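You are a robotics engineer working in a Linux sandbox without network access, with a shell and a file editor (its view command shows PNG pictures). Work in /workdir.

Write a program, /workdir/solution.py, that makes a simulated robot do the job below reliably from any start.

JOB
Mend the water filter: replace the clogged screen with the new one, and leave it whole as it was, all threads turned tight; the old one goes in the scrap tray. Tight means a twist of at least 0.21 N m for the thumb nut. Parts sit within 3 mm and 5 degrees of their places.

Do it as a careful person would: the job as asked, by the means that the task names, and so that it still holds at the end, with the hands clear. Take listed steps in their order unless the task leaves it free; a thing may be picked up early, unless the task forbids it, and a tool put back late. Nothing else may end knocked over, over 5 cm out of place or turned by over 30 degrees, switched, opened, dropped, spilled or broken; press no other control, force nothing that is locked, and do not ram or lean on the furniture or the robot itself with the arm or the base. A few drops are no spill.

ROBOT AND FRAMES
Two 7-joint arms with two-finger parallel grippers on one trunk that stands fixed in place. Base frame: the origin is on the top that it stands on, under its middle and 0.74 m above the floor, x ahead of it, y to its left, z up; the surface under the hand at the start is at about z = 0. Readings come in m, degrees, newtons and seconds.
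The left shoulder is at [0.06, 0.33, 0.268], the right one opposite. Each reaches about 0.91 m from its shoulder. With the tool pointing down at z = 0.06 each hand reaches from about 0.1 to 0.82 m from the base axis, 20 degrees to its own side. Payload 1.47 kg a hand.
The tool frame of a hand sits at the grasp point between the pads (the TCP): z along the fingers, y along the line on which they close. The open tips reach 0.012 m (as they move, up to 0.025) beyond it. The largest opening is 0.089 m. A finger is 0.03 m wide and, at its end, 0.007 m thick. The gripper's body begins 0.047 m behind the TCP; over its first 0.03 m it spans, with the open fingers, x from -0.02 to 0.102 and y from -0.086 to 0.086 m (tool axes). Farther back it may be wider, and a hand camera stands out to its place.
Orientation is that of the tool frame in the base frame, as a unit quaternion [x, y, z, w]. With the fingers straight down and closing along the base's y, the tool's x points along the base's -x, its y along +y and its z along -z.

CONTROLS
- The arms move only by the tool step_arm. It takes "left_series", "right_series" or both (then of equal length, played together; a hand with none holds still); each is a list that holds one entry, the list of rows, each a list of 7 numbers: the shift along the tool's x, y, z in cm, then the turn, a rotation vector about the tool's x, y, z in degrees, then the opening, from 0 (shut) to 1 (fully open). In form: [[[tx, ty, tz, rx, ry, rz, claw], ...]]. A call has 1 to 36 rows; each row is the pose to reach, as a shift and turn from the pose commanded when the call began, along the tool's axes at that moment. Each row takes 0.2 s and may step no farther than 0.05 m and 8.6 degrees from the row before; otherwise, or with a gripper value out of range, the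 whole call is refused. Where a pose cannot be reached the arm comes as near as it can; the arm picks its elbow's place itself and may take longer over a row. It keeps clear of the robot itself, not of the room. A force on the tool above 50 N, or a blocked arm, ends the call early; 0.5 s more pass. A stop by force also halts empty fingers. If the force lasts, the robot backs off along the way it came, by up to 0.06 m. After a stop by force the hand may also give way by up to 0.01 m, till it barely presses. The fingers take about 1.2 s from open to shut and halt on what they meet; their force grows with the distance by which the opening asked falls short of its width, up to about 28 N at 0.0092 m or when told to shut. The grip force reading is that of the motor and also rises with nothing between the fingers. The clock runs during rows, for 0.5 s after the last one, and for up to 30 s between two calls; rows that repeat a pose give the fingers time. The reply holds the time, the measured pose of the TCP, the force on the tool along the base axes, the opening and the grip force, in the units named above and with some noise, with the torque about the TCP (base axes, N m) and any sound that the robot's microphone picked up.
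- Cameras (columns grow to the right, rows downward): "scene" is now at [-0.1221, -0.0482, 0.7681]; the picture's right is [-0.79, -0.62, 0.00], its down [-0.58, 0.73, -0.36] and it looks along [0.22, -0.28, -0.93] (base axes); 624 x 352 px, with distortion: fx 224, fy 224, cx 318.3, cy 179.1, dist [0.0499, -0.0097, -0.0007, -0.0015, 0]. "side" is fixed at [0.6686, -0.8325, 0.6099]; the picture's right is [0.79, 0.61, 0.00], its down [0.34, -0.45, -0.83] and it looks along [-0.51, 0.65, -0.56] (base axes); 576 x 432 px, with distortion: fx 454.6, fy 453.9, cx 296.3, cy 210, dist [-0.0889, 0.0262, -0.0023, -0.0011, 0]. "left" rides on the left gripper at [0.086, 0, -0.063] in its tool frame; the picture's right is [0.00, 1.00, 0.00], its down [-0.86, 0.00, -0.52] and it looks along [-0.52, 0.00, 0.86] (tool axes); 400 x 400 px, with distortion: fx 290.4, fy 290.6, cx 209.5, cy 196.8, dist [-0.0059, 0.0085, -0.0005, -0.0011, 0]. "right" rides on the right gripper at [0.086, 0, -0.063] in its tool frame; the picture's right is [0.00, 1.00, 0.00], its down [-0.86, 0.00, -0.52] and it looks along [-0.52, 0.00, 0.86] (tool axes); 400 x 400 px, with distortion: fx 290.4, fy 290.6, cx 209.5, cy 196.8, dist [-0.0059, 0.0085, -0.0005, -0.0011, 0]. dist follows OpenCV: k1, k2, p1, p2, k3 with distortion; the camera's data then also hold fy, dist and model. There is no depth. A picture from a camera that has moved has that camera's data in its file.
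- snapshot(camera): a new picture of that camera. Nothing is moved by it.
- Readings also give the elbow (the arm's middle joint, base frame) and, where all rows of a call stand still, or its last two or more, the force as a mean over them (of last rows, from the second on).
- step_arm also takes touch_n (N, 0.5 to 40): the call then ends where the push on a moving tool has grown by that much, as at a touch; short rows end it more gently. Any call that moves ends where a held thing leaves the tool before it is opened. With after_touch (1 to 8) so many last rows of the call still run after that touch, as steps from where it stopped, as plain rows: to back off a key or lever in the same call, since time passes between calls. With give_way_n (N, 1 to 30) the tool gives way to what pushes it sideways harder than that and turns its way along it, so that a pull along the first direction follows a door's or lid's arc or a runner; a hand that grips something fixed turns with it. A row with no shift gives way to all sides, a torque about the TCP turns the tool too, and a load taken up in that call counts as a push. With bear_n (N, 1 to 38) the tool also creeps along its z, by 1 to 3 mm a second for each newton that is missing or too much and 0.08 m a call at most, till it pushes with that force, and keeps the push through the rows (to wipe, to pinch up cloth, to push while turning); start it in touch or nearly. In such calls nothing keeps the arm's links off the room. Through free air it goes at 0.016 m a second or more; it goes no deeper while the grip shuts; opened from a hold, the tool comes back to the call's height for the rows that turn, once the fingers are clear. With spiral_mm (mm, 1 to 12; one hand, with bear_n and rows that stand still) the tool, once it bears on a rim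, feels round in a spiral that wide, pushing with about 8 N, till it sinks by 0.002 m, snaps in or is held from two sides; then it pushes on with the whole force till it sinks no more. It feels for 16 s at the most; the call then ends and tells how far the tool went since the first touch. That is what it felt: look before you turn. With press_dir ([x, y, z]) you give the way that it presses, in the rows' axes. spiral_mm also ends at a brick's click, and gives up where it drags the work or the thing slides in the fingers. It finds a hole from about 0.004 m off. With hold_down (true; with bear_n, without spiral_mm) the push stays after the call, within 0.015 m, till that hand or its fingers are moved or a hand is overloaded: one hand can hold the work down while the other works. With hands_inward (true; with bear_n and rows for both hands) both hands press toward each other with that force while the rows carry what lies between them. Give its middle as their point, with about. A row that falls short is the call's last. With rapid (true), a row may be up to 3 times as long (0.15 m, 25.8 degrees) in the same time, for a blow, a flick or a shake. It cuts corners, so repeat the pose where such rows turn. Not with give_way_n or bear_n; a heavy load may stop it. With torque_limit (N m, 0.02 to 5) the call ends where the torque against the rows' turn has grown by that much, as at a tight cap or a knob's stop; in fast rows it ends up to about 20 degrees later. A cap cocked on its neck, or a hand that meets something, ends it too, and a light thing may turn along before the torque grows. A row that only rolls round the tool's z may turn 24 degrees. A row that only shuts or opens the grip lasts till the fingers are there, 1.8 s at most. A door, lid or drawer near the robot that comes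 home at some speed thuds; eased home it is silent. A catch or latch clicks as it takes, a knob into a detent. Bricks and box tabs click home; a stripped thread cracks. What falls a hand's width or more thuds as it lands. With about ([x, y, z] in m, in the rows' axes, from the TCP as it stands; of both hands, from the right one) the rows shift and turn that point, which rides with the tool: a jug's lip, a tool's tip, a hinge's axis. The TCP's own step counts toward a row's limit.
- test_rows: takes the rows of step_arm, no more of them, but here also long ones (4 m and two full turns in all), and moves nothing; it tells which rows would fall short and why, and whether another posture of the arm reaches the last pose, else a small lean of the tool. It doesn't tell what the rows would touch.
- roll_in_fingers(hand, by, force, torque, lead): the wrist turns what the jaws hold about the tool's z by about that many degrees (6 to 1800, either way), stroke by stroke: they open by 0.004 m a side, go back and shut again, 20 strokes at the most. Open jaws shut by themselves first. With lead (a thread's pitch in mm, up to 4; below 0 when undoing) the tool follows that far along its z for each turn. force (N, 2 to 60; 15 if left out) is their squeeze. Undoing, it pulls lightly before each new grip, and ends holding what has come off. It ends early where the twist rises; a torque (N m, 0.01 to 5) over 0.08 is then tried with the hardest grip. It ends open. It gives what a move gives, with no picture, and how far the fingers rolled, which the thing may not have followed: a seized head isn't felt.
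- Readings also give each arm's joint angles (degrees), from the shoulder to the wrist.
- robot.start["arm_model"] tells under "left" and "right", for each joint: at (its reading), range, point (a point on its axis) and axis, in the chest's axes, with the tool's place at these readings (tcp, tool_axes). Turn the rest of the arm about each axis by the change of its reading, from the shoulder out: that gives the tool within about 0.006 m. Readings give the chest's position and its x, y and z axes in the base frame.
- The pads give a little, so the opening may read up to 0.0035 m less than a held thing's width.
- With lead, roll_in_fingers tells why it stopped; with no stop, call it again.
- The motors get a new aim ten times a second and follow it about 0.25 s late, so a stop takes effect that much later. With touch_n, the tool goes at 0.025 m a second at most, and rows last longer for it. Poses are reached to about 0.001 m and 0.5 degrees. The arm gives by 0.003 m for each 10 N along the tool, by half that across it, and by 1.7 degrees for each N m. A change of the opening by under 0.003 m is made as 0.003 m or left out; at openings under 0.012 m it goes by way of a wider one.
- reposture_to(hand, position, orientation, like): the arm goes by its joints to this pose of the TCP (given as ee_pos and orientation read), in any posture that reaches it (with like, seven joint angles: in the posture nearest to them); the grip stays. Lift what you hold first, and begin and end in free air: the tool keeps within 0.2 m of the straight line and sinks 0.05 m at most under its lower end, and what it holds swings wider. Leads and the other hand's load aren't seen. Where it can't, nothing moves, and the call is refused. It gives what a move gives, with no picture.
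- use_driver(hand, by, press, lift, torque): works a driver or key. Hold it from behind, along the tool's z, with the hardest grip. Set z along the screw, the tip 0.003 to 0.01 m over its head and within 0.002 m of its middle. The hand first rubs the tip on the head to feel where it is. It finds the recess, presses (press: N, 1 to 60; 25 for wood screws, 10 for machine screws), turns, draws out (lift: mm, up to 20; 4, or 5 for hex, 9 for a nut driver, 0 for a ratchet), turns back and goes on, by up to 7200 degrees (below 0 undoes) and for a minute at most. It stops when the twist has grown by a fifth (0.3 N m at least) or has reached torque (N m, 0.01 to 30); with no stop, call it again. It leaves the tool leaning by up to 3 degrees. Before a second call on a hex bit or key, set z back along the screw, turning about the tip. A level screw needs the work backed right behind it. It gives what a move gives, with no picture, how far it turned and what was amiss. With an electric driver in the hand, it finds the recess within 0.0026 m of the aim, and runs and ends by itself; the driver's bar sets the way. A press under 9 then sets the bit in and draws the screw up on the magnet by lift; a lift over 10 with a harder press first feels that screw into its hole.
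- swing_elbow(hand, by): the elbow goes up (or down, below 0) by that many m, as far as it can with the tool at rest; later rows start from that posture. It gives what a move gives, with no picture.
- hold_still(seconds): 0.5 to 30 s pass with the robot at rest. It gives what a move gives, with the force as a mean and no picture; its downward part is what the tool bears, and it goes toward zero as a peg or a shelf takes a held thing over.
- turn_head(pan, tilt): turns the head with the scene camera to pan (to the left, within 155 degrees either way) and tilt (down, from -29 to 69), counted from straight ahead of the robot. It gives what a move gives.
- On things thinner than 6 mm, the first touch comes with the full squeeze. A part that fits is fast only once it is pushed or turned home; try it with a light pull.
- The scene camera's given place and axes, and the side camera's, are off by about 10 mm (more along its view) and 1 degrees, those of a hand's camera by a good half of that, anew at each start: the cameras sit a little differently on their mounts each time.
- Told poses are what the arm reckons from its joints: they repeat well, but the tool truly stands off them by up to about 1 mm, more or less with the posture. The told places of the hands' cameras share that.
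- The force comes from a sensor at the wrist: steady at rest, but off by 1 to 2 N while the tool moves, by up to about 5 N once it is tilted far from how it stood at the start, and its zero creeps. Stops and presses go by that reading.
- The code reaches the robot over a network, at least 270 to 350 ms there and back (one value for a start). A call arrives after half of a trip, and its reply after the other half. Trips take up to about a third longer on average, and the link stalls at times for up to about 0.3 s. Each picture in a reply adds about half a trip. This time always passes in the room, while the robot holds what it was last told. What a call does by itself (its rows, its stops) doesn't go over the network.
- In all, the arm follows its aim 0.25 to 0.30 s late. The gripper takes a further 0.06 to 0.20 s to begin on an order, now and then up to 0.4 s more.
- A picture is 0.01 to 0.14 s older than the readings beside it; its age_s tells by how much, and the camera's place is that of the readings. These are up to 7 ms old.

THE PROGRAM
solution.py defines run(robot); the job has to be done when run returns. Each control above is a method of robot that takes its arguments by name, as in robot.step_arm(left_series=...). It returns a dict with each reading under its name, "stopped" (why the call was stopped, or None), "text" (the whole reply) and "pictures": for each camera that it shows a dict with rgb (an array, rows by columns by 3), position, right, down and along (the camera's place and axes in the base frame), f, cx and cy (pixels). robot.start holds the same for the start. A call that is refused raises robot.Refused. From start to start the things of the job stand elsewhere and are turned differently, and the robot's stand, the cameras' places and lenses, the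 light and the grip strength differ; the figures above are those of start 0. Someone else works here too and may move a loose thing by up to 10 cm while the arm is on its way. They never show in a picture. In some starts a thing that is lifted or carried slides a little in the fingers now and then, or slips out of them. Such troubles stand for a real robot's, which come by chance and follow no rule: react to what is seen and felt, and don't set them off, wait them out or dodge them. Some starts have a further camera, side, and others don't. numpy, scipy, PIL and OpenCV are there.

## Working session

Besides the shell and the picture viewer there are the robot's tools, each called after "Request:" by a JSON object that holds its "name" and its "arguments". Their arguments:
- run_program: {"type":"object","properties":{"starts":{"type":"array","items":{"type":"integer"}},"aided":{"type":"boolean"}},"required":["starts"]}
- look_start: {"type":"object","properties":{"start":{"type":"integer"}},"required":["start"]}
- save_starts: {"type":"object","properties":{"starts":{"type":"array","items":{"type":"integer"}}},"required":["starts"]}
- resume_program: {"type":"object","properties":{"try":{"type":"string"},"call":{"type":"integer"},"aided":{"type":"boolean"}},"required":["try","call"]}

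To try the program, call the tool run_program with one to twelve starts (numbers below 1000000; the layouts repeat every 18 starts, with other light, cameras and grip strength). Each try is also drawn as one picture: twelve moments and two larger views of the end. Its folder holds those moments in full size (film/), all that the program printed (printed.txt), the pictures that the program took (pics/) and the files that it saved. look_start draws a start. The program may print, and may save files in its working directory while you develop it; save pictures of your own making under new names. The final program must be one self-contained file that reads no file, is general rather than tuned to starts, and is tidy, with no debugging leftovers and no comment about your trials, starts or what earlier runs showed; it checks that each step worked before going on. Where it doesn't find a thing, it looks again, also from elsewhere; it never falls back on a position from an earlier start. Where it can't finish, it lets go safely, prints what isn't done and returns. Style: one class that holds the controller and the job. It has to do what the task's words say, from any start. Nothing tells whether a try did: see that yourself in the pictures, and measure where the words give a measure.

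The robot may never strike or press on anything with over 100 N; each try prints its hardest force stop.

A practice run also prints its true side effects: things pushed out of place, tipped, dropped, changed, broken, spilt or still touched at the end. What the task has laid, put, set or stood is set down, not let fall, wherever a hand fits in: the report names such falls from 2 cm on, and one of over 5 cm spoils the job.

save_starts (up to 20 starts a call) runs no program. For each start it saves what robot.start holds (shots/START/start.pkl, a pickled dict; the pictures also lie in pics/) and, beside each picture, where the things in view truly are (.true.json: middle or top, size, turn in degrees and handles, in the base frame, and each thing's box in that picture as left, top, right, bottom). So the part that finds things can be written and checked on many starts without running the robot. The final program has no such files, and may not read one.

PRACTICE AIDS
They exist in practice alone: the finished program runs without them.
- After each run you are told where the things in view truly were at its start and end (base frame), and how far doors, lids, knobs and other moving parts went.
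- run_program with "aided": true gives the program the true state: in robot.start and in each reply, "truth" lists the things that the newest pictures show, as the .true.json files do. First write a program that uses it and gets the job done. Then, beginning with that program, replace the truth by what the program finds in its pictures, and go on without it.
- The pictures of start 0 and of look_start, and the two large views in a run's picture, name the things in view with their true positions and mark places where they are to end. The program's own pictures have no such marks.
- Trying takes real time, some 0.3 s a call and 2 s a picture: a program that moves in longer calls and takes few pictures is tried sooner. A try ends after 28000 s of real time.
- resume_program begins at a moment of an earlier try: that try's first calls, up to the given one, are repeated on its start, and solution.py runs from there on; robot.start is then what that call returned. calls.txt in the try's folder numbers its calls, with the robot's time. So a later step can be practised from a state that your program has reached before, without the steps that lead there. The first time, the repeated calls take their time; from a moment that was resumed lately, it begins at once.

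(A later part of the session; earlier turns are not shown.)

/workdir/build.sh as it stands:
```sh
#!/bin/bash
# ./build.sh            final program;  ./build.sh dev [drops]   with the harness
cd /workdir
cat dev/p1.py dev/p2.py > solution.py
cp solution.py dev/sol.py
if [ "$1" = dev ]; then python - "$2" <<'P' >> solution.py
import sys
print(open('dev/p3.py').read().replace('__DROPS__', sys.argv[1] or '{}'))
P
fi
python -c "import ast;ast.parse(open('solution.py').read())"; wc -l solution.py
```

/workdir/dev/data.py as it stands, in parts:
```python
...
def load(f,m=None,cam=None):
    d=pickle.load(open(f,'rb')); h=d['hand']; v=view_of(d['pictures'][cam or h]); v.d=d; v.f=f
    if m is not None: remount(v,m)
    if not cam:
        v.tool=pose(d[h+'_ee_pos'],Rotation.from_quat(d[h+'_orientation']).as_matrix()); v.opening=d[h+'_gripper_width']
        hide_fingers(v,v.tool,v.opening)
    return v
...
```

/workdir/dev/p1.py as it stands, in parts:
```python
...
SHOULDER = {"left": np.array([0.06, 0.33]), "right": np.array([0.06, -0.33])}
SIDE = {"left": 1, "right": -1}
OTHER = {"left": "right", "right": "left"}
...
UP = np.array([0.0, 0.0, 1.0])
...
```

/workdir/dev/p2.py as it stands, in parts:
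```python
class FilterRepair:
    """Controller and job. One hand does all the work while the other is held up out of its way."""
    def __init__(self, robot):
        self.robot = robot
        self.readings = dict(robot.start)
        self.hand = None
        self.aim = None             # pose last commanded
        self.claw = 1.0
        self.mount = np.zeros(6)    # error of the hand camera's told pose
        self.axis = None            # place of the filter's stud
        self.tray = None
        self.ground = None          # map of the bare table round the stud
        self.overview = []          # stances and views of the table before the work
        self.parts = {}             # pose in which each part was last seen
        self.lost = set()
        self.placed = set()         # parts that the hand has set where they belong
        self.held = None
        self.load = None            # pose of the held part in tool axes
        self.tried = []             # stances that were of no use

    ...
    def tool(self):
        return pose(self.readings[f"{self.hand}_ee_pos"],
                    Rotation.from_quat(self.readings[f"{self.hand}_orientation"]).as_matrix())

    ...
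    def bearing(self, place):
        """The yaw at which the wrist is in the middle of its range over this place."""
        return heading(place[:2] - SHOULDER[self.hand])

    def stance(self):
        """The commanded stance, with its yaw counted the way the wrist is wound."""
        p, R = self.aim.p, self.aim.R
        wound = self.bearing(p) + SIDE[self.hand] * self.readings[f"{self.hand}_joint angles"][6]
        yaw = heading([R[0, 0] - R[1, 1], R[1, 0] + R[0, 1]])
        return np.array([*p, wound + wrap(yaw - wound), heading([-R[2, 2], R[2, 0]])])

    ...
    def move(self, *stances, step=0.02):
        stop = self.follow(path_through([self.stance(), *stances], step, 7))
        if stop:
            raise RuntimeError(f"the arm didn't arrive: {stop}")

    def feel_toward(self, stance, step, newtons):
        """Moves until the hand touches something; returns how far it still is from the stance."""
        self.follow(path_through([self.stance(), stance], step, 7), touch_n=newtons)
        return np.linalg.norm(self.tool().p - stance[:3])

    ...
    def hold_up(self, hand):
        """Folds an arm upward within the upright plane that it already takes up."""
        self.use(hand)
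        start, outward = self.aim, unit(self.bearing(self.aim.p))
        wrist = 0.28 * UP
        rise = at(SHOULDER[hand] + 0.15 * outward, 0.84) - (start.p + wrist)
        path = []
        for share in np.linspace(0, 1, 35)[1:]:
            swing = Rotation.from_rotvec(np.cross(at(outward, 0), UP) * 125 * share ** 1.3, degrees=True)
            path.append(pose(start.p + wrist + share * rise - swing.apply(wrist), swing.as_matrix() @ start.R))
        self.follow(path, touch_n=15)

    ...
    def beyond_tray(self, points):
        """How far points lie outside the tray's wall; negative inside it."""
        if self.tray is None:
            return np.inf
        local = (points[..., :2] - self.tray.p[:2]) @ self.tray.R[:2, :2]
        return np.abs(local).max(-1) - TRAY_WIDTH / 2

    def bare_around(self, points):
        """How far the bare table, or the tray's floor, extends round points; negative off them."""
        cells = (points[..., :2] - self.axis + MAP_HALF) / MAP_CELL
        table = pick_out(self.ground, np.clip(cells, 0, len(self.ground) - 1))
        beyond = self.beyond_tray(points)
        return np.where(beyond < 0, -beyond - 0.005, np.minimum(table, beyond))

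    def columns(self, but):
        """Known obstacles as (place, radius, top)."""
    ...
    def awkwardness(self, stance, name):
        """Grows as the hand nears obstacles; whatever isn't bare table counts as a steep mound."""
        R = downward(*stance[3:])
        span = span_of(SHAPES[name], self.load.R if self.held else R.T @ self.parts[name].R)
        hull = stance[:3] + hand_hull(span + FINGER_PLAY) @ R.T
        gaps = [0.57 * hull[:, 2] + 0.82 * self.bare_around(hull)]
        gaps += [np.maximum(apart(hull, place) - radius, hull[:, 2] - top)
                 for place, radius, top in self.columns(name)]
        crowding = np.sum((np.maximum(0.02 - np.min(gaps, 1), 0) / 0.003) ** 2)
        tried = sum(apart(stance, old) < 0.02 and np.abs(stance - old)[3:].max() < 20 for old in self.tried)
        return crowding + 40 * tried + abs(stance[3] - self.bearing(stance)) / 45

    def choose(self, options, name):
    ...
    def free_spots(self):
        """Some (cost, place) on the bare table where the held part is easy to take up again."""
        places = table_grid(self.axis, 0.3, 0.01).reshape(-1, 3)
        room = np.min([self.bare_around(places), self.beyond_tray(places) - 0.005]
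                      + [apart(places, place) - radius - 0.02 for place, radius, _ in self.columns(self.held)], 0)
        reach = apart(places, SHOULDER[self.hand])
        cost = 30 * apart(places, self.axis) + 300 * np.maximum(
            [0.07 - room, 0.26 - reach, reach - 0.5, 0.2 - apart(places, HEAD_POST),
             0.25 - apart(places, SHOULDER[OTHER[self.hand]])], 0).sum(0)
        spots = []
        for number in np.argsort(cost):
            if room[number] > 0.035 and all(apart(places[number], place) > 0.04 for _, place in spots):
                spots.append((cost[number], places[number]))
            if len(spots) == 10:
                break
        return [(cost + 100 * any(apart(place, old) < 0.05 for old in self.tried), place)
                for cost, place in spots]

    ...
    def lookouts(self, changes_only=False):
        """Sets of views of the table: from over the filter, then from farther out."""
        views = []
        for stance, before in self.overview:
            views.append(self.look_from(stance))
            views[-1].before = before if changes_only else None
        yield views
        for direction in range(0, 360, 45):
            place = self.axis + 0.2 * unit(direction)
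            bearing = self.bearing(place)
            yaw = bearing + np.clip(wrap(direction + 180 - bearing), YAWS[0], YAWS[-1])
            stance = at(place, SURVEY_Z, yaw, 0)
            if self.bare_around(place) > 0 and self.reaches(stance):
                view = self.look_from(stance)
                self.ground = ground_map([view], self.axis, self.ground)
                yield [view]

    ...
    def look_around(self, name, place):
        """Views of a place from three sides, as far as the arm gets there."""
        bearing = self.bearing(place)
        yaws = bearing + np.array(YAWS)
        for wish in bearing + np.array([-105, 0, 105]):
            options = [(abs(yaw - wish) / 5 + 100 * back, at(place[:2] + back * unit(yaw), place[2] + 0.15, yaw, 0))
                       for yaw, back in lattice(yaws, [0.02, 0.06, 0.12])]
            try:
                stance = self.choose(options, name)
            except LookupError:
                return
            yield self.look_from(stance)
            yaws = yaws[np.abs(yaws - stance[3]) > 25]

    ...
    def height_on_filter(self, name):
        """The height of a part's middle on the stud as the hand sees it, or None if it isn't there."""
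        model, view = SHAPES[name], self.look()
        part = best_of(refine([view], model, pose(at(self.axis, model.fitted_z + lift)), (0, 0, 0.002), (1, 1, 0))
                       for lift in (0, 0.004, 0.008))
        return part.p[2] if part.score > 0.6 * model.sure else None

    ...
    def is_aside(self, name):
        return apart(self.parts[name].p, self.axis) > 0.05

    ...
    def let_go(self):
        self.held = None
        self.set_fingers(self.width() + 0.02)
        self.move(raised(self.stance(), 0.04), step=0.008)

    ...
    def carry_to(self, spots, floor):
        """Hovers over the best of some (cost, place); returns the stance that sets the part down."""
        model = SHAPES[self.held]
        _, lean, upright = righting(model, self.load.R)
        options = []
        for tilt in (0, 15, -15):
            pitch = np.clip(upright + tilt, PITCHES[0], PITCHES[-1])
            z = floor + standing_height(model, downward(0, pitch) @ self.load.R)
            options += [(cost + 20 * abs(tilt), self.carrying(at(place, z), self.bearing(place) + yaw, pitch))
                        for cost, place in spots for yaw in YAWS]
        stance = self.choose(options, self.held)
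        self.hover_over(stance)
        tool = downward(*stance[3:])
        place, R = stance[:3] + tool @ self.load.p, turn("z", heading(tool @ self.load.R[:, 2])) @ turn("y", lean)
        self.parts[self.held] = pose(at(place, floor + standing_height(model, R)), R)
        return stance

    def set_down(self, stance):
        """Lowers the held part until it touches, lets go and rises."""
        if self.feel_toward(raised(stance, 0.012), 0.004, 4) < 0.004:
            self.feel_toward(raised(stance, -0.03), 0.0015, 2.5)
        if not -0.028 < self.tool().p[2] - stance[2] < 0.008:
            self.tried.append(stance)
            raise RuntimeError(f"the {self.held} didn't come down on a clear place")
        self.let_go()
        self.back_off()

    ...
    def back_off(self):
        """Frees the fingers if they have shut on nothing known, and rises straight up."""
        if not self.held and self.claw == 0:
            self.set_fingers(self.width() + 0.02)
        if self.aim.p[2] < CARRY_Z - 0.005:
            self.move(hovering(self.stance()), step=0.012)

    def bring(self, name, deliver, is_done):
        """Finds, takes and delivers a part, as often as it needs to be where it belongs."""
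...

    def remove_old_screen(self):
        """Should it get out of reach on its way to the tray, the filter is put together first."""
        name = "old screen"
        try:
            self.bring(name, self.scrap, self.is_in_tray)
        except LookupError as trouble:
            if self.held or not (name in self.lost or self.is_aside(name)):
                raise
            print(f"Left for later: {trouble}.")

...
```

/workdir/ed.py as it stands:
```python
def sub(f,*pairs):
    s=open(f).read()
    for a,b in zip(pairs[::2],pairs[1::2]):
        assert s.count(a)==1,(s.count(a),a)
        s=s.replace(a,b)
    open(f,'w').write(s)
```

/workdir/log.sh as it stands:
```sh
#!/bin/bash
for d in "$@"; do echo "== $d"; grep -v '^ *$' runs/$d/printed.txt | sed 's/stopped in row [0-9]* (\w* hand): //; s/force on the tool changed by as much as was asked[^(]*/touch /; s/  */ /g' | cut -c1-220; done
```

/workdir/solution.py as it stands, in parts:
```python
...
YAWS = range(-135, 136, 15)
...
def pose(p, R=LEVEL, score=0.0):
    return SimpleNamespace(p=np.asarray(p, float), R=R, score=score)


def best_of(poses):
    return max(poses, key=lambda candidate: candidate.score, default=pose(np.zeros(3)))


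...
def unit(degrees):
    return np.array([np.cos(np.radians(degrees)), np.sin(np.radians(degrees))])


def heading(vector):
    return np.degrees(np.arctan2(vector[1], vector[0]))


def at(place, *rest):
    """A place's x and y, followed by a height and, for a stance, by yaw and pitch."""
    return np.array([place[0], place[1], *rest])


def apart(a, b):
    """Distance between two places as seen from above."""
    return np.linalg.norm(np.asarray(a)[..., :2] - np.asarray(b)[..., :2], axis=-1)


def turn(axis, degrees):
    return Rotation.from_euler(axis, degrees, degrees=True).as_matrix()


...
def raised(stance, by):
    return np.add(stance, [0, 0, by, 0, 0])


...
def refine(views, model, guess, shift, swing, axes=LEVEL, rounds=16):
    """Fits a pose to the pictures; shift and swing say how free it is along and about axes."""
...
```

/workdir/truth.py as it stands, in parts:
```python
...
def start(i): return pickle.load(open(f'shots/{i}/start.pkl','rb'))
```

```bash
cd /workdir && cat > /tmp/e.py <<'E'
from ed import sub
s=open('dev/p2.py').read()
i=s.index('    def remove_old_screen(self):')
s=s[:i]+'''    def scrap_old_screen(self):
        self.bring("old screen", self.scrap, self.is_in_tray)

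    def remove_old_screen(self):
        """Should it get out of reach on its way to the tray, the filter is put together first."""
        try:
            self.scrap_old_screen()
        except LookupError as trouble:
            if self.held or not ("old screen" in self.lost or self.is_aside("old screen")):
                raise
            print(f"Left for later: {trouble}.")

    def empty_hand(self):
        if self.held:
            self.bring(self.held, self.put_aside, lambda name: True)

    def withdraw(self):
        """Lifts the hand clear; a part that is still held is first lowered onto what lies below."""
        if self.held:
            self.feel_toward(raised(self.stance(), -self.aim.p[2]), 0.003, 3)
            self.let_go()
        if self.hand:
            self.back_off()
            self.move(raised(self.stance(), 0.08))

    @staticmethod
    def succeeds(step):
        try:
            step()
        except Exception as trouble:
            print(f"Giving up: {trouble}.")
            return False
        return True

    def run(self):
        steps = [("find the filter", self.find_filter),
                 ("find the tray and the new screen", self.find_supplies),
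                 ("take the nut off", lambda: self.bring("nut", self.put_aside, self.is_aside)),
                 ("take the bowl off", lambda: self.bring("bowl", self.put_aside, self.is_aside)),
                 ("take the old screen out", self.remove_old_screen),
                 ("fit the new screen", lambda: self.bring("new screen", self.seat, self.is_placed)),
                 ("fit the bowl", lambda: self.bring("bowl", self.seat, self.is_placed)),
                 ("tighten the nut", lambda: self.bring("nut", self.screw_on, self.is_placed)),
                 ("leave the old screen in the tray", self.scrap_old_screen)]
        while steps and self.succeeds(steps[0][1]):
            print(f"Done: {steps.pop(0)[0]}.")
        self.succeeds(self.empty_hand)
        self.succeeds(self.withdraw)
        if steps:
            print(f"Not done: {', '.join(title for title, _ in steps)}.")


def run(robot):
    FilterRepair(robot).run()
'''
open('dev/p2.py','w').write(s)
sub('dev/p2.py','''        room = np.min([self.bare_around(places), self.beyond_tray(places) - 0.005]
                      + [apart(places, place) - radius - 0.02 for place, radius, _ in self.columns(self.held)], 0)
''','''        gaps = [apart(places, place) - radius - 0.02 for place, radius, _ in self.columns(self.held)]
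        room = np.min([self.bare_around(places), self.beyond_tray(places) - 0.005, *gaps], 0)
''','''        bearing = self.bearing(place)
        yaws = bearing + np.array(YAWS)
''','''        bearing, z = self.bearing(place), place[2] + 0.15
        yaws = bearing + np.array(YAWS)
''','''unit(yaw), place[2] + 0.15, yaw, 0))''','''unit(yaw), z, yaw, 0))''',
'''        part = best_of(refine([view], model, pose(at(self.axis, model.fitted_z + lift)), (0, 0, 0.002), (1, 1, 0))
                       for lift in (0, 0.004, 0.008))
''','''        guesses = [pose(at(self.axis, model.fitted_z + lift)) for lift in (0, 0.004, 0.008)]
        part = best_of(refine([view], model, guess, (0, 0, 0.002), (1, 1, 0)) for guess in guesses)
''','''        place, R = stance[:3] + tool @ self.load.p, turn("z", heading(tool @ self.load.R[:, 2])) @ turn("y", lean)
''','''        place = stance[:3] + tool @ self.load.p
        R = turn("z", heading(tool @ self.load.R[:, 2])) @ turn("y", lean)
''','''# stances that were of no use''','''# stances already tried; a new attempt prefers others''')
E
PYTHONPATH=. python /tmp/e.py; ./build.sh; python - <<'E'
import ast,re
s=open('/workdir/solution.py').read(); t=ast.parse(s)
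names=[n.name for n in ast.walk(t) if isinstance(n,ast.FunctionDef)]+[x.id for n in t.body if isinstance(n,ast.Assign) for x in ast.walk(n.targets[0]) if isinstance(x,ast.Name)]
print([n for n in names if len(re.findall(r'\b'+n+r'\b',s))<2])
for f in ast.walk(t):
    if isinstance(f,ast.FunctionDef):
        st={x.id for x in ast.walk(f) if isinstance(x,ast.Name) and isinstance(x.ctx,ast.Store)}|{a.arg for a in f.args.args}
        ld={x.id for x in ast.walk(f) if isinstance(x,ast.Name) and isinstance(x.ctx,ast.Load)}
        if st-ld-{'_'}: print(f.name,st-ld)
print(max(map(len,s.splitlines())), re.findall(r'open\(|pickle|truth',s))
E
```

```text
1286 solution.py
['__init__']
111 []
```

Request:
{"name": "run_program", "arguments": {"starts": [5004,5005,5006,5007,5008,5009,5010,5011,5012,5013,5014,5015]}}

```text
start 5004: the program ran to its end; ended at 1576 s after 424 calls; force stops 0; side effects: none; picture: runs/027_start5004/film.png
truly, at the start (base frame, m): new screen middle [0.248, -0.092, 0.031], turned -126.0 degrees; filter bowl middle [0.24, -0.233, 0.083], turned -45.0 degrees; thumb nut middle [0.24, -0.233, 0.128], turned -45.0 degrees; clogged screen middle [0.24, -0.233, 0.079], turned -45.0 degrees; scrap tray top [0.441, -0.352, 0.004], turned -61.0 degrees; leaflet middle [0.364, 0.064, 0.133], turned -35.0 degrees; scrap tray middle [0.441, -0.352, 0.015], turned -61.0 degrees
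truly, at the end (base frame, m): new screen middle [0.241, -0.233, 0.079], turned -150.0 degrees; filter bowl middle [0.241, -0.233, 0.083], turned -25.0 degrees; thumb nut middle [0.24, -0.233, 0.128], turned 48.0 degrees; clogged screen middle [0.445, -0.354, 0.035], turned -77.0 degrees; scrap tray top [0.441, -0.352, 0.004], turned -61.0 degrees; scrap tray middle [0.441, -0.352, 0.015], turned -61.0 degrees; leaflet middle [0.364, 0.064, 0.133], turned -35.0 degrees
Done: find the filter.
Done: find the tray and the new screen.
Done: take the nut off.
Done: take the bowl off.
Done: take the old screen out.
Done: fit the new screen.
Trying again: the bowl slipped out of the fingers.
Trying again: the bowl slipped out of the fingers.
Done: fit the bowl.
Trying again: the nut slipped out of the fingers.
Trying again: the nut isn't where it was.
Trying again: the nut isn't where it was.
Done: tighten the nut.
Done: leave the old screen in the tray.

start 5005: the program ran to its end; ended at 754 s after 143 calls; force stops 0; side effects: none; picture: runs/027_start5005/film.png
truly, at the start (base frame, m): new screen middle [0.082, 0.121, 0.031], turned -163.0 degrees; filter bowl middle [0.205, 0.165, 0.083], turned -90.0 degrees; thumb nut middle [0.205, 0.165, 0.128], turned -90.0 degrees; clogged screen middle [0.205, 0.165, 0.079], turned -90.0 degrees; scrap tray top [0.177, -0.018, 0.004], turned -82.0 degrees; leaflet middle [0.486, 0.127, 0.133], turned -79.0 degrees; scrap tray middle [0.177, -0.018, 0.015], turned -82.0 degrees
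truly, at the end (base frame, m): new screen middle [0.206, 0.165, 0.079], turned 127.0 degrees; filter bowl middle [0.206, 0.164, 0.083], turned -90.0 degrees; thumb nut middle [0.205, 0.165, 0.128], turned -128.0 degrees; clogged screen middle [0.177, -0.021, 0.035], turned -113.0 degrees; scrap tray top [0.177, -0.018, 0.004], turned -82.0 degrees; scrap tray middle [0.177, -0.018, 0.015], turned -82.0 degrees; leaflet middle [0.486, 0.127, 0.133], turned -79.0 degrees
Done: find the filter.
Done: find the tray and the new screen.
Done: take the nut off.
Done: take the bowl off.
Done: take the old screen out.
Done: fit the new screen.
Done: fit the bowl.
Done: tighten the nut.
Done: leave the old screen in the tray.

start 5006: the program ran to its end; ended at 748 s after 141 calls; force stops 0; side effects: none; picture: runs/027_start5006/film.png
truly, at the start (base frame, m): new screen middle [0.095, 0.086, 0.031], turned -38.0 degrees; filter bowl middle [0.205, 0.065, 0.083], turned -90.0 degrees; thumb nut middle [0.205, 0.065, 0.128], turned -90.0 degrees; clogged screen middle [0.205, 0.065, 0.079], turned -90.0 degrees; scrap tray top [0.117, -0.168, 0.004], turned -111.0 degrees; leaflet middle [0.545, 0.022, 0.133], turned -95.0 degrees
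truly, at the end (base frame, m): new screen middle [0.206, 0.065, 0.079], turned -136.0 degrees; filter bowl middle [0.205, 0.064, 0.083], turned -90.0 degrees; thumb nut middle [0.205, 0.065, 0.128], turned -137.0 degrees; clogged screen middle [0.116, -0.171, 0.035], turned -82.0 degrees; scrap tray top [0.117, -0.168, 0.004], turned -111.0 degrees; scrap tray middle [0.117, -0.168, 0.015], turned -111.0 degrees; leaflet middle [0.545, 0.022, 0.133], turned -95.0 degrees
Done: find the filter.
Done: find the tray and the new screen.
Done: take the nut off.
Done: take the bowl off.
Done: take the old screen out.
Done: fit the new screen.
Done: fit the bowl.
Done: tighten the nut.
Done: leave the old screen in the tray.

start 5007: the program ran to its end; ended at 725 s after 139 calls; force stops 0; side effects: none; picture: runs/027_start5007/film.png
truly, at the start (base frame, m): new screen middle [0.181, 0.216, 0.031], turned 137.0 degrees; filter bowl middle [0.205, 0.065, 0.083], turned -90.0 degrees; thumb nut middle [0.205, 0.065, 0.128], turned -90.0 degrees; clogged screen middle [0.205, 0.065, 0.079], turned -90.0 degrees; scrap tray top [0.233, -0.144, 0.004], turned -55.0 degrees; leaflet middle [0.54, 0.099, 0.133], turned -79.0 degrees; scrap tray middle [0.233, -0.144, 0.015], turned -55.0 degrees
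truly, at the end (base frame, m): new screen middle [0.205, 0.065, 0.079], turned 120.0 degrees; filter bowl middle [0.206, 0.064, 0.083], turned -89.0 degrees; thumb nut middle [0.205, 0.065, 0.128], turned -135.0 degrees; clogged screen middle [0.232, -0.148, 0.035], turned -99.0 degrees; scrap tray top [0.233, -0.144, 0.004], turned -55.0 degrees; scrap tray middle [0.233, -0.144, 0.015], turned -55.0 degrees; leaflet middle [0.54, 0.099, 0.133], turned -79.0 degrees
Done: find the filter.
Done: find the tray and the new screen.
Done: take the nut off.
Done: take the bowl off.
Done: take the old screen out.
Done: fit the new screen.
Done: fit the bowl.
Done: tighten the nut.
Done: leave the old screen in the tray.

start 5008: the program ran to its end; ended at 731 s after 140 calls; force stops 0; side effects: none; picture: runs/027_start5008/film.png
truly, at the start (base frame, m): new screen middle [0.091, -0.066, 0.031], turned -67.0 degrees; filter bowl middle [0.24, -0.163, 0.083], turned -45.0 degrees; thumb nut middle [0.24, -0.163, 0.128], turned -45.0 degrees; clogged screen middle [0.24, -0.163, 0.079], turned -45.0 degrees; scrap tray top [0.443, -0.311, 0.004], turned -32.0 degrees; leaflet middle [0.462, 0.018, 0.133], turned -38.0 degrees; scrap tray middle [0.443, -0.311, 0.015], turned -32.0 degrees
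truly, at the end (base frame, m): new screen middle [0.241, -0.163, 0.079], turned -2.0 degrees; filter bowl middle [0.241, -0.162, 0.083], turned -45.0 degrees; thumb nut middle [0.24, -0.163, 0.128], turned -92.0 degrees; clogged screen middle [0.447, -0.312, 0.035], turned -85.0 degrees; scrap tray top [0.443, -0.311, 0.004], turned -32.0 degrees; leaflet middle [0.462, 0.018, 0.133], turned -38.0 degrees; scrap tray middle [0.443, -0.311, 0.015], turned -32.0 degrees
Done: find the filter.
Done: find the tray and the new screen.
Done: take the nut off.
Done: take the bowl off.
Done: take the old screen out.
Done: fit the new screen.
Done: fit the bowl.
Done: tighten the nut.
Done: leave the old screen in the tray.

start 5009: the program ran to its end; ended at 779 s after 150 calls; force stops 0; side effects: none; picture: runs/027_start5009/film.png
truly, at the start (base frame, m): new screen middle [0.403, 0.366, 0.031], turned -159.0 degrees; filter bowl middle [0.262, 0.184, 0.083], turned -135.0 degrees; thumb nut middle [0.262, 0.184, 0.128], turned -135.0 degrees; clogged screen middle [0.262, 0.184, 0.079], turned -135.0 degrees; scrap tray top [0.068, 0.133, 0.004], turned -142.0 degrees; leaflet middle [0.504, 0.105, 0.133], turned -151.0 degrees
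truly, at the end (base frame, m): new screen middle [0.261, 0.185, 0.079], turned 158.0 degrees; filter bowl middle [0.262, 0.183, 0.083], turned -137.0 degrees; thumb nut middle [0.262, 0.184, 0.128], turned -170.0 degrees; clogged screen middle [0.065, 0.129, 0.035], turned -52.0 degrees; scrap tray top [0.068, 0.133, 0.004], turned -142.0 degrees; leaflet middle [0.504, 0.105, 0.133], turned -151.0 degrees; scrap tray middle [0.068, 0.133, 0.015], turned -142.0 degrees
Done: find the filter.
Done: find the tray and the new screen.
Done: take the nut off.
Done: take the bowl off.
Trying again: the old screen didn't come down on a clear place.
Done: take the old screen out.
Done: fit the new screen.
Done: fit the bowl.
Done: tighten the nut.
Done: leave the old screen in the tray.

start 5010: the program ran to its end; ended at 727 s after 137 calls; force stops 0; side effects: none; picture: runs/027_start5010/film.png
truly, at the start (base frame, m): new screen middle [0.364, 0.168, 0.031], turned -67.0 degrees; filter bowl middle [0.205, 0.065, 0.083], turned -90.0 degrees; thumb nut middle [0.205, 0.065, 0.128], turned -90.0 degrees; clogged screen middle [0.205, 0.065, 0.079], turned -90.0 degrees; scrap tray top [0.254, -0.144, 0.004], turned -69.0 degrees; leaflet middle [0.51, -0.035, 0.133], turned -90.0 degrees; scrap tray middle [0.254, -0.144, 0.015], turned -69.0 degrees
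truly, at the end (base frame, m): new screen middle [0.206, 0.065, 0.079], turned -101.0 degrees; filter bowl middle [0.206, 0.064, 0.083], turned -90.0 degrees; thumb nut middle [0.205, 0.065, 0.128], turned -131.0 degrees; clogged screen middle [0.255, -0.147, 0.035], turned -96.0 degrees; scrap tray top [0.254, -0.144, 0.004], turned -69.0 degrees; scrap tray middle [0.254, -0.144, 0.015], turned -69.0 degrees; leaflet middle [0.51, -0.035, 0.133], turned -90.0 degrees
Done: find the filter.
Done: find the tray and the new screen.
Done: take the nut off.
Done: take the bowl off.
Done: take the old screen out.
Done: fit the new screen.
Done: fit the bowl.
Done: tighten the nut.
Done: leave the old screen in the tray.

start 5011: the program ran to its end; ended at 742 s after 144 calls; force stops 0; side effects: none; picture: runs/027_start5011/film.png
truly, at the start (base frame, m): new screen middle [0.101, -0.056, 0.031], turned 43.0 degrees; filter bowl middle [0.24, -0.233, 0.083], turned -45.0 degrees; thumb nut middle [0.24, -0.233, 0.128], turned -45.0 degrees; clogged screen middle [0.24, -0.233, 0.079], turned -45.0 degrees; scrap tray top [0.299, -0.415, 0.004], turned -4.0 degrees; leaflet middle [0.333, 0.043, 0.133], turned -29.0 degrees; scrap tray middle [0.299, -0.415, 0.015], turned -4.0 degrees
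truly, at the end (base frame, m): new screen middle [0.241, -0.234, 0.079], turned 80.0 degrees; filter bowl middle [0.241, -0.233, 0.083], turned -47.0 degrees; thumb nut middle [0.24, -0.233, 0.128], turned -102.0 degrees; clogged screen middle [0.303, -0.419, 0.035], turned -94.0 degrees; scrap tray top [0.299, -0.415, 0.004], turned -4.0 degrees; scrap tray middle [0.299, -0.415, 0.015], turned -4.0 degrees; leaflet middle [0.333, 0.043, 0.133], turned -29.0 degrees
Done: find the filter.
Done: find the tray and the new screen.
Done: take the nut off.
Done: take the bowl off.
Done: take the old screen out.
Done: fit the new screen.
Done: fit the bowl.
Done: tighten the nut.
Done: leave the old screen in the tray.

start 5012: the program ran to its end; ended at 787 s after 159 calls; force stops 0; side effects: none; picture: runs/027_start5012/film.png
truly, at the start (base frame, m): new screen middle [0.087, 0.029, 0.031], turned 9.0 degrees; filter bowl middle [0.205, 0.065, 0.083], turned -90.0 degrees; thumb nut middle [0.205, 0.065, 0.128], turned -90.0 degrees; clogged screen middle [0.205, 0.065, 0.079], turned -90.0 degrees; scrap tray top [0.153, -0.113, 0.004], turned -65.0 degrees; leaflet middle [0.522, -0.048, 0.133], turned -109.0 degrees; scrap tray middle [0.153, -0.113, 0.015], turned -65.0 degrees
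truly, at the end (base frame, m): new screen middle [0.205, 0.064, 0.079], turned -72.0 degrees; filter bowl middle [0.205, 0.064, 0.083], turned -90.0 degrees; thumb nut middle [0.205, 0.065, 0.128], turned -131.0 degrees; clogged screen middle [0.152, -0.118, 0.035], turned -107.0 degrees; scrap tray top [0.153, -0.113, 0.004], turned -65.0 degrees; scrap tray middle [0.153, -0.113, 0.015], turned -65.0 degrees; leaflet middle [0.522, -0.048, 0.133], turned -109.0 degrees
Done: find the filter.
Done: find the tray and the new screen.
Done: take the nut off.
Done: take the bowl off.
Done: take the old screen out.
Trying again: the new screen isn't where it was.
Done: fit the new screen.
Done: fit the bowl.
Done: tighten the nut.
Done: leave the old screen in the tray.

start 5013: the program ran to its end; ended at 766 s after 148 calls; force stops 0; side effects: none; picture: runs/027_start5013/film.png
truly, at the start (base frame, m): new screen middle [0.11, -0.077, 0.031], turned -124.0 degrees; filter bowl middle [0.24, -0.163, 0.083], turned -45.0 degrees; thumb nut middle [0.24, -0.163, 0.128], turned -45.0 degrees; clogged screen middle [0.24, -0.163, 0.079], turned -45.0 degrees; scrap tray top [0.39, -0.346, 0.004], turned -16.0 degrees; leaflet middle [0.485, -0.053, 0.133], turned -34.0 degrees; scrap tray middle [0.39, -0.346, 0.015], turned -16.0 degrees
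truly, at the end (base frame, m): new screen middle [0.241, -0.162, 0.079], turned -70.0 degrees; filter bowl middle [0.241, -0.162, 0.083], turned -45.0 degrees; thumb nut middle [0.24, -0.163, 0.128], turned -100.0 degrees; clogged screen middle [0.399, -0.348, 0.035], turned -91.0 degrees; scrap tray top [0.39, -0.346, 0.004], turned -16.0 degrees; leaflet middle [0.485, -0.053, 0.133], turned -34.0 degrees; scrap tray middle [0.39, -0.346, 0.015], turned -16.0 degrees
Done: find the filter.
Done: find the tray and the new screen.
Done: take the nut off.
Done: take the bowl off.
Done: take the old screen out.
Done: fit the new screen.
Done: fit the bowl.
Done: tighten the nut.
Done: leave the old screen in the tray.

start 5014: the program ran to its end; ended at 736 s after 138 calls; force stops 0; side effects: none; picture: runs/027_start5014/film.png
truly, at the start (base frame, m): new screen middle [0.267, 0.262, 0.031], turned 118.0 degrees; filter bowl middle [0.191, 0.113, 0.083], turned -135.0 degrees; thumb nut middle [0.191, 0.113, 0.128], turned -135.0 degrees; clogged screen middle [0.191, 0.113, 0.079], turned -135.0 degrees; scrap tray top [0.13, -0.101, 0.004], turned -143.0 degrees; leaflet middle [0.411, 0.06, 0.133], turned -128.0 degrees; scrap tray middle [0.13, -0.101, 0.015], turned -143.0 degrees
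truly, at the end (base frame, m): new screen middle [0.191, 0.113, 0.079], turned 77.0 degrees; filter bowl middle [0.191, 0.112, 0.083], turned 90.0 degrees; thumb nut middle [0.191, 0.113, 0.128], turned 172.0 degrees; clogged screen middle [0.129, -0.107, 0.035], turned -156.0 degrees; scrap tray top [0.13, -0.101, 0.004], turned -143.0 degrees; leaflet middle [0.411, 0.06, 0.133], turned -128.0 degrees; scrap tray middle [0.13, -0.101, 0.015], turned -143.0 degrees
Done: find the filter.
Done: find the tray and the new screen.
Done: take the nut off.
Done: take the bowl off.
Done: take the old screen out.
Done: fit the new screen.
Done: fit the bowl.
Done: tighten the nut.
Done: leave the old screen in the tray.

start 5015: the program ran to its end; ended at 741 s after 139 calls; force stops 0; side effects: none; picture: runs/027_start5015/film.png
truly, at the start (base frame, m): new screen middle [0.147, 0.02, 0.031], turned 175.0 degrees; filter bowl middle [0.24, -0.163, 0.083], turned -45.0 degrees; thumb nut middle [0.24, -0.163, 0.128], turned -45.0 degrees; clogged screen middle [0.24, -0.163, 0.079], turned -45.0 degrees; scrap tray top [0.308, -0.372, 0.004], turned -76.0 degrees; leaflet middle [0.479, 0.009, 0.133], turned -32.0 degrees; scrap tray middle [0.308, -0.372, 0.015], turned -76.0 degrees
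truly, at the end (base frame, m): new screen middle [0.241, -0.163, 0.079], turned 172.0 degrees; filter bowl middle [0.241, -0.162, 0.083], turned -45.0 degrees; thumb nut middle [0.24, -0.163, 0.128], turned -87.0 degrees; clogged screen middle [0.311, -0.374, 0.035], turned -98.0 degrees; scrap tray top [0.308, -0.372, 0.004], turned -76.0 degrees; leaflet middle [0.479, 0.009, 0.133], turned -32.0 degrees; scrap tray middle [0.308, -0.372, 0.015], turned -76.0 degrees
Done: find the filter.
Done: find the tray and the new screen.
Done: take the nut off.
Done: take the bowl off.
Done: take the old screen out.
Done: fit the new screen.
Done: fit the bowl.
Done: tighten the nut.
Done: leave the old screen in the tray.
```

```bash
cd /workdir && cp solution.py dev/final_v3.py; tail -n 12 runs/027_start5009/calls.txt | cut -c1-260; sed -n 66,88p runs/027_start5009/calls.txt | cut -c1-200; ./log.sh 022_start3011 | sed -n '/Done: take the bowl/,/Done: scrap/p' | cut -c1-170 | head -8
```

```text
139 604.7 s step_arm
140 607.4 s step_arm
141 608.7 s step_arm
142 611.4 s step_arm
143 679.6 s roll_in_fingers
144 744.8 s roll_in_fingers
145 769.5 s roll_in_fingers
146 771.4 s step_arm
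147 773.9 s step_arm
148 774.2 s snapshot
149 776.2 s step_arm
150 778.5 s step_arm
66 391.3 s step_arm
67 395.0 s step_arm
68 395.5 s test_rows
69 400.4 s step_arm
70 400.8 s snapshot
71 403.8 s step_arm
72 411.9 s step_arm
73 413.4 s step_arm
74 415.3 s step_arm
75 417.1 s step_arm
76 419.4 s step_arm
77 422.6 s step_arm
78 422.9 s snapshot
79 423.5 s snapshot
80 424.1 s test_rows
81 430.4 s step_arm
82 432.2 s step_arm
83 432.5 s snapshot
84 440.8 s step_arm
85 442.3 s step_arm
86 442.7 s snapshot
87 447.7 s step_arm
88 448.0 s snapshot
Done: take the bowl off.
 choose old screen [ 64.5 132.2 59.6 16.4 0.2] rel 105 cost 0 awk 2 tests 1
 held 19 old screen [ 0.2 0. 24.6] 0 -> [ 0.2 0. 24.6] 0 | true [ 0.4 0. 24.5] tilt 0 pitch 0
 432.2 [ 64.7 132.3 65.1 16.4 0.2] F [-0.1, 0.5, -0.6] w 0.0356 ['touch_n'] it fell short ([0.065, 0.132, 0.041], 0)
 confirm 20 old screen at [ 65.2 130.9 35. ] lean 0 az 0 score 0.37 | err [ 0.2 -0.1 -0. ] tilt 0 moved 1.5
 choose old screen [ 245.9 171.2 250. -141. 0. ] rel -100 cost 2 awk 2 tests 1
 choose old screen [277.6 172. 250. -36. 0. ] rel 0 cost 2 awk 0 tests 1
 choose old screen [268.6 202.4 250. 69. 0. ] rel 100 cost 2 awk 2 tests 1
```

View /workdir/runs/027_start5009/film.png

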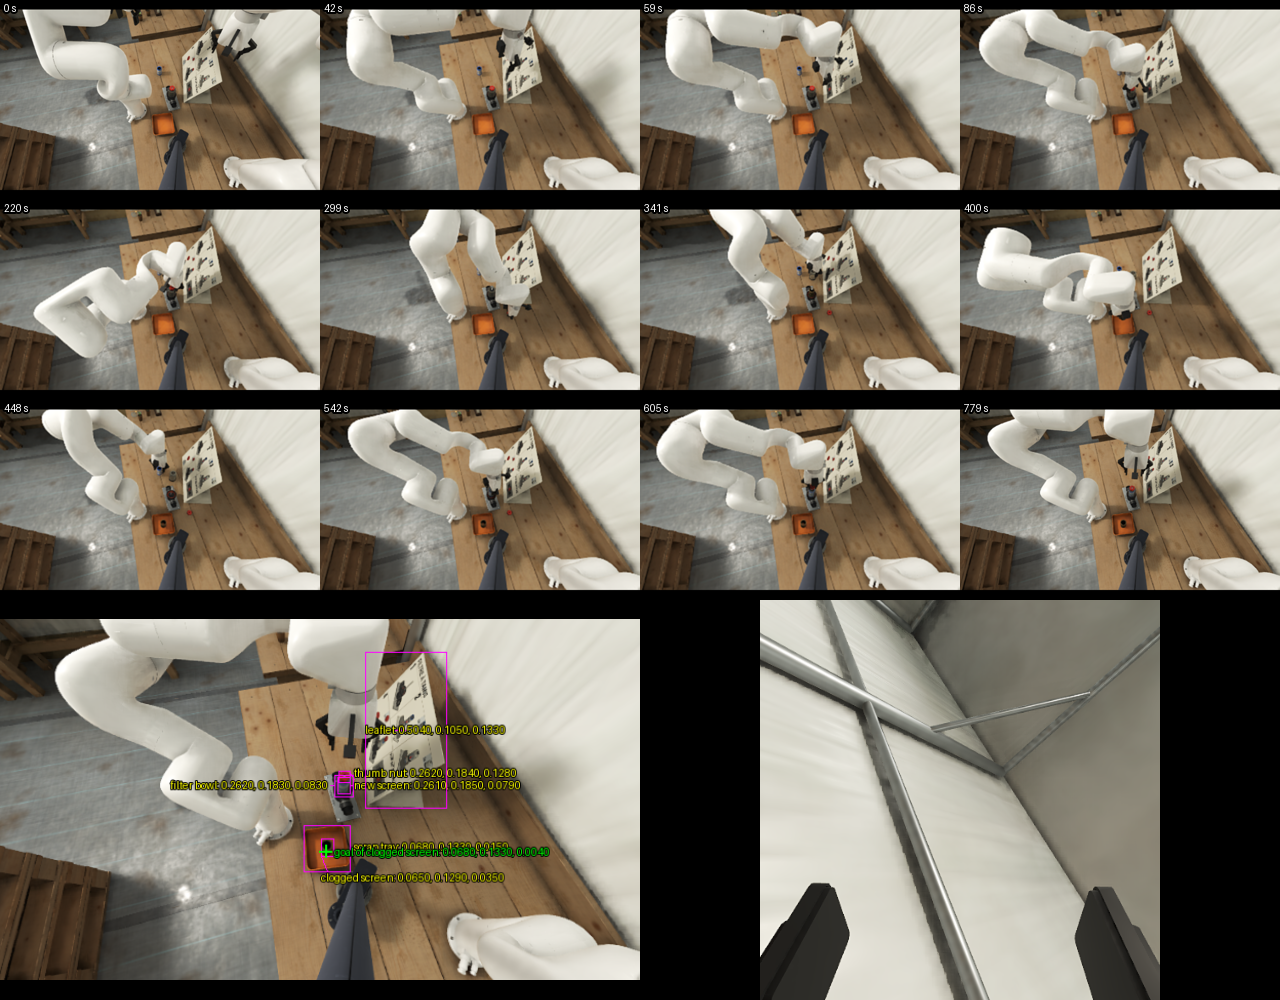

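```bash
cd /workdir && grep -H "fell short" runs/0*/printed.txt | sed 's/runs.//; s/.printed.txt//; s/  */ /g' | cut -c1-170 | tail -12; for r in $(ls -d runs/0*_start5 runs/0*_start2021 2>/dev/null); do ./log.sh $(basename $r) | grep -A3 "choose old screen" | grep -v "16[0-9]\.\|170\.\|sight\|exam" | head -5 | cut -c1-150; done
python - <<'E'
import pickle
d=pickle.load(open('/workdir/runs/022_start3011/019_scrap.pkl','rb')); print(d['left_joint angles'],d['left_elbow'])
d=pickle.load(open('/workdir/runs/022_start3011/020_scrap.pkl','rb')); print(d['left_joint angles'],d['left_elbow'])
d=pickle.load(open('/workdir/shots/5/start.pkl','rb')); print([j['range'] for j in d['arm_model']['left']['joints']] if 'joints' in d['arm_model']['left'] else d['arm_model']['left'].keys())
E
```

```text
022_start3012: 591.8 [205.6 66.1 101.5 -65.9 -0.2] F [-6.5, 1.3, 13.1] w 0.0515 ['bear_n', 'spiral_mm'] it fell short ([0.206, 0.066, 0.083], 0)
022_start3015: 653.5 [ 240.4 -164. 100.9 42.9 0. ] F [4.0, -5.6, 8.3] w 0.0516 ['bear_n', 'spiral_mm'] it fell short ([0.241, -0.164, 0.083], 0)
023_start8: 728.8 [205.7 66. 101.2 -59.3 -0.1] F [-5.5, -4.4, 6.8] w 0.0521 ['bear_n', 'spiral_mm'] it fell short ([0.206, 0.065, 0.083], 0)
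025_start2: 851.0 [207. 64.3 102.6 -62.7 0.2] F [-4.3, -2.5, 7.6] w 0.036 ['bear_n', 'spiral_mm'] it fell short ([0.206, 0.065, 0.079], 0)
025_start4: 4455.4 [ 753.7 -396.7 210.6 -106. -0. ] F [-0.4, -1.4, -0.1] w 0.0888 [] it fell short 
025_start4:Trying again: the arm didn't arrive: it fell short.
025_start4: 4635.1 [ 724.9 -515.8 209.7 -147.3 0. ] F [-0.1, -0.3, 0.4] w 0.0888 [] it fell short 
025_start4:Trying again: the arm didn't arrive: it fell short.
025_start4: 4678.8 [ 734.4 -483.5 210.4 120.8 0. ] F [0.1, -0.8, 1.1] w 0.0888 [] it fell short 
025_start4:Trying again: the arm didn't arrive: it fell short.
026_start10: 2389.5 [-10.6 117.4 322.8 0.5 -1.4] F [0.1, 0.2, 0.7] w 0.036 [] it fell short ([-0.007, 0.118, 0.304], 59)
026_start10:Trying again: the arm didn't arrive: it fell short.
 choose old screen [ 66.2 129.7 58.8 16.6 0.1] rel 105 cost 0 awk 2 tests 1
 DROP old screen {'name': 'clogged screen', 'centre': [0.262, 0.184, 0.079], 'size': [0.036, 0.036, 0.062], 'yaw': -135.0, 'tilt': 0, 'foot_top_z': [0
 SLIP old screen ('old screen', True) after 12.4 s at [232.5 176.1 210.5 -20.7 0.2] from [261.4 183.6 102.6] None 0.0473
Trying again: the old screen slipped out of the fingers.
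 choose old screen [ 245.7 171.4 249. -141. 0. ] rel -100 cost 2 awk 2 tests 1
[27.9, -83.6, 39.4, 159.5, 39.6, 99.4, 57.1] [-0.2091, 0.4351, 0.3409]
[68.7, -62.8, 15.9, 162.9, 14.1, 79.3, 90.1] [-0.0401, 0.5461, 0.4471]
dict_keys(['at', 'range', 'point', 'axis', 'slides', 'tcp', 'tool_axes'])
```

```bash
cd /workdir && python - <<'E'
import pickle,numpy as np
d=pickle.load(open('/workdir/shots/5/start.pkl','rb')); a=d['arm_model']['left']; print(a['range'][3]); P=np.array(a['point']); print(np.linalg.norm(P[5]-a['tcp']), P[1])
from ed import sub
sub('dev/p1.py','''SIDE = {"left": 1''','''SHOULDER_Z = 0.268
WRIST_TO_TCP = 0.28
SIDE = {"left": 1''')
sub('dev/p2.py','''        wrist = 0.28 * UP
''','''        wrist = WRIST_TO_TCP * UP
''','''        """Grows as the hand nears obstacles; whatever isn't bare table counts as a steep mound."""
''','''        """Grows near obstacles and joint limits; what isn't bare table counts as a steep mound."""
''','''        return crowding + 40 * tried + abs(stance[3] - self.bearing(stance)) / 45
''','''        wrist = stance[:3] - WRIST_TO_TCP * R[:, 2]
        folding = max(0.225 - np.linalg.norm(wrist - at(SHOULDER[self.hand], SHOULDER_Z)), 0)
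        return crowding + 40 * tried + 2000 * folding + abs(stance[3] - self.bearing(stance)) / 45
''','''        if not -0.028 < self.tool().p[2] - stance[2] < 0.008:
''','''        if not self.readings["stopped"] or self.tool().p[2] > stance[2] + 0.008:
''')
E
./build.sh
```

```text
[-3.0, 181.0]
0.25832309227012595 [0.06 0.33 0.  ]
1290 solution.py
```

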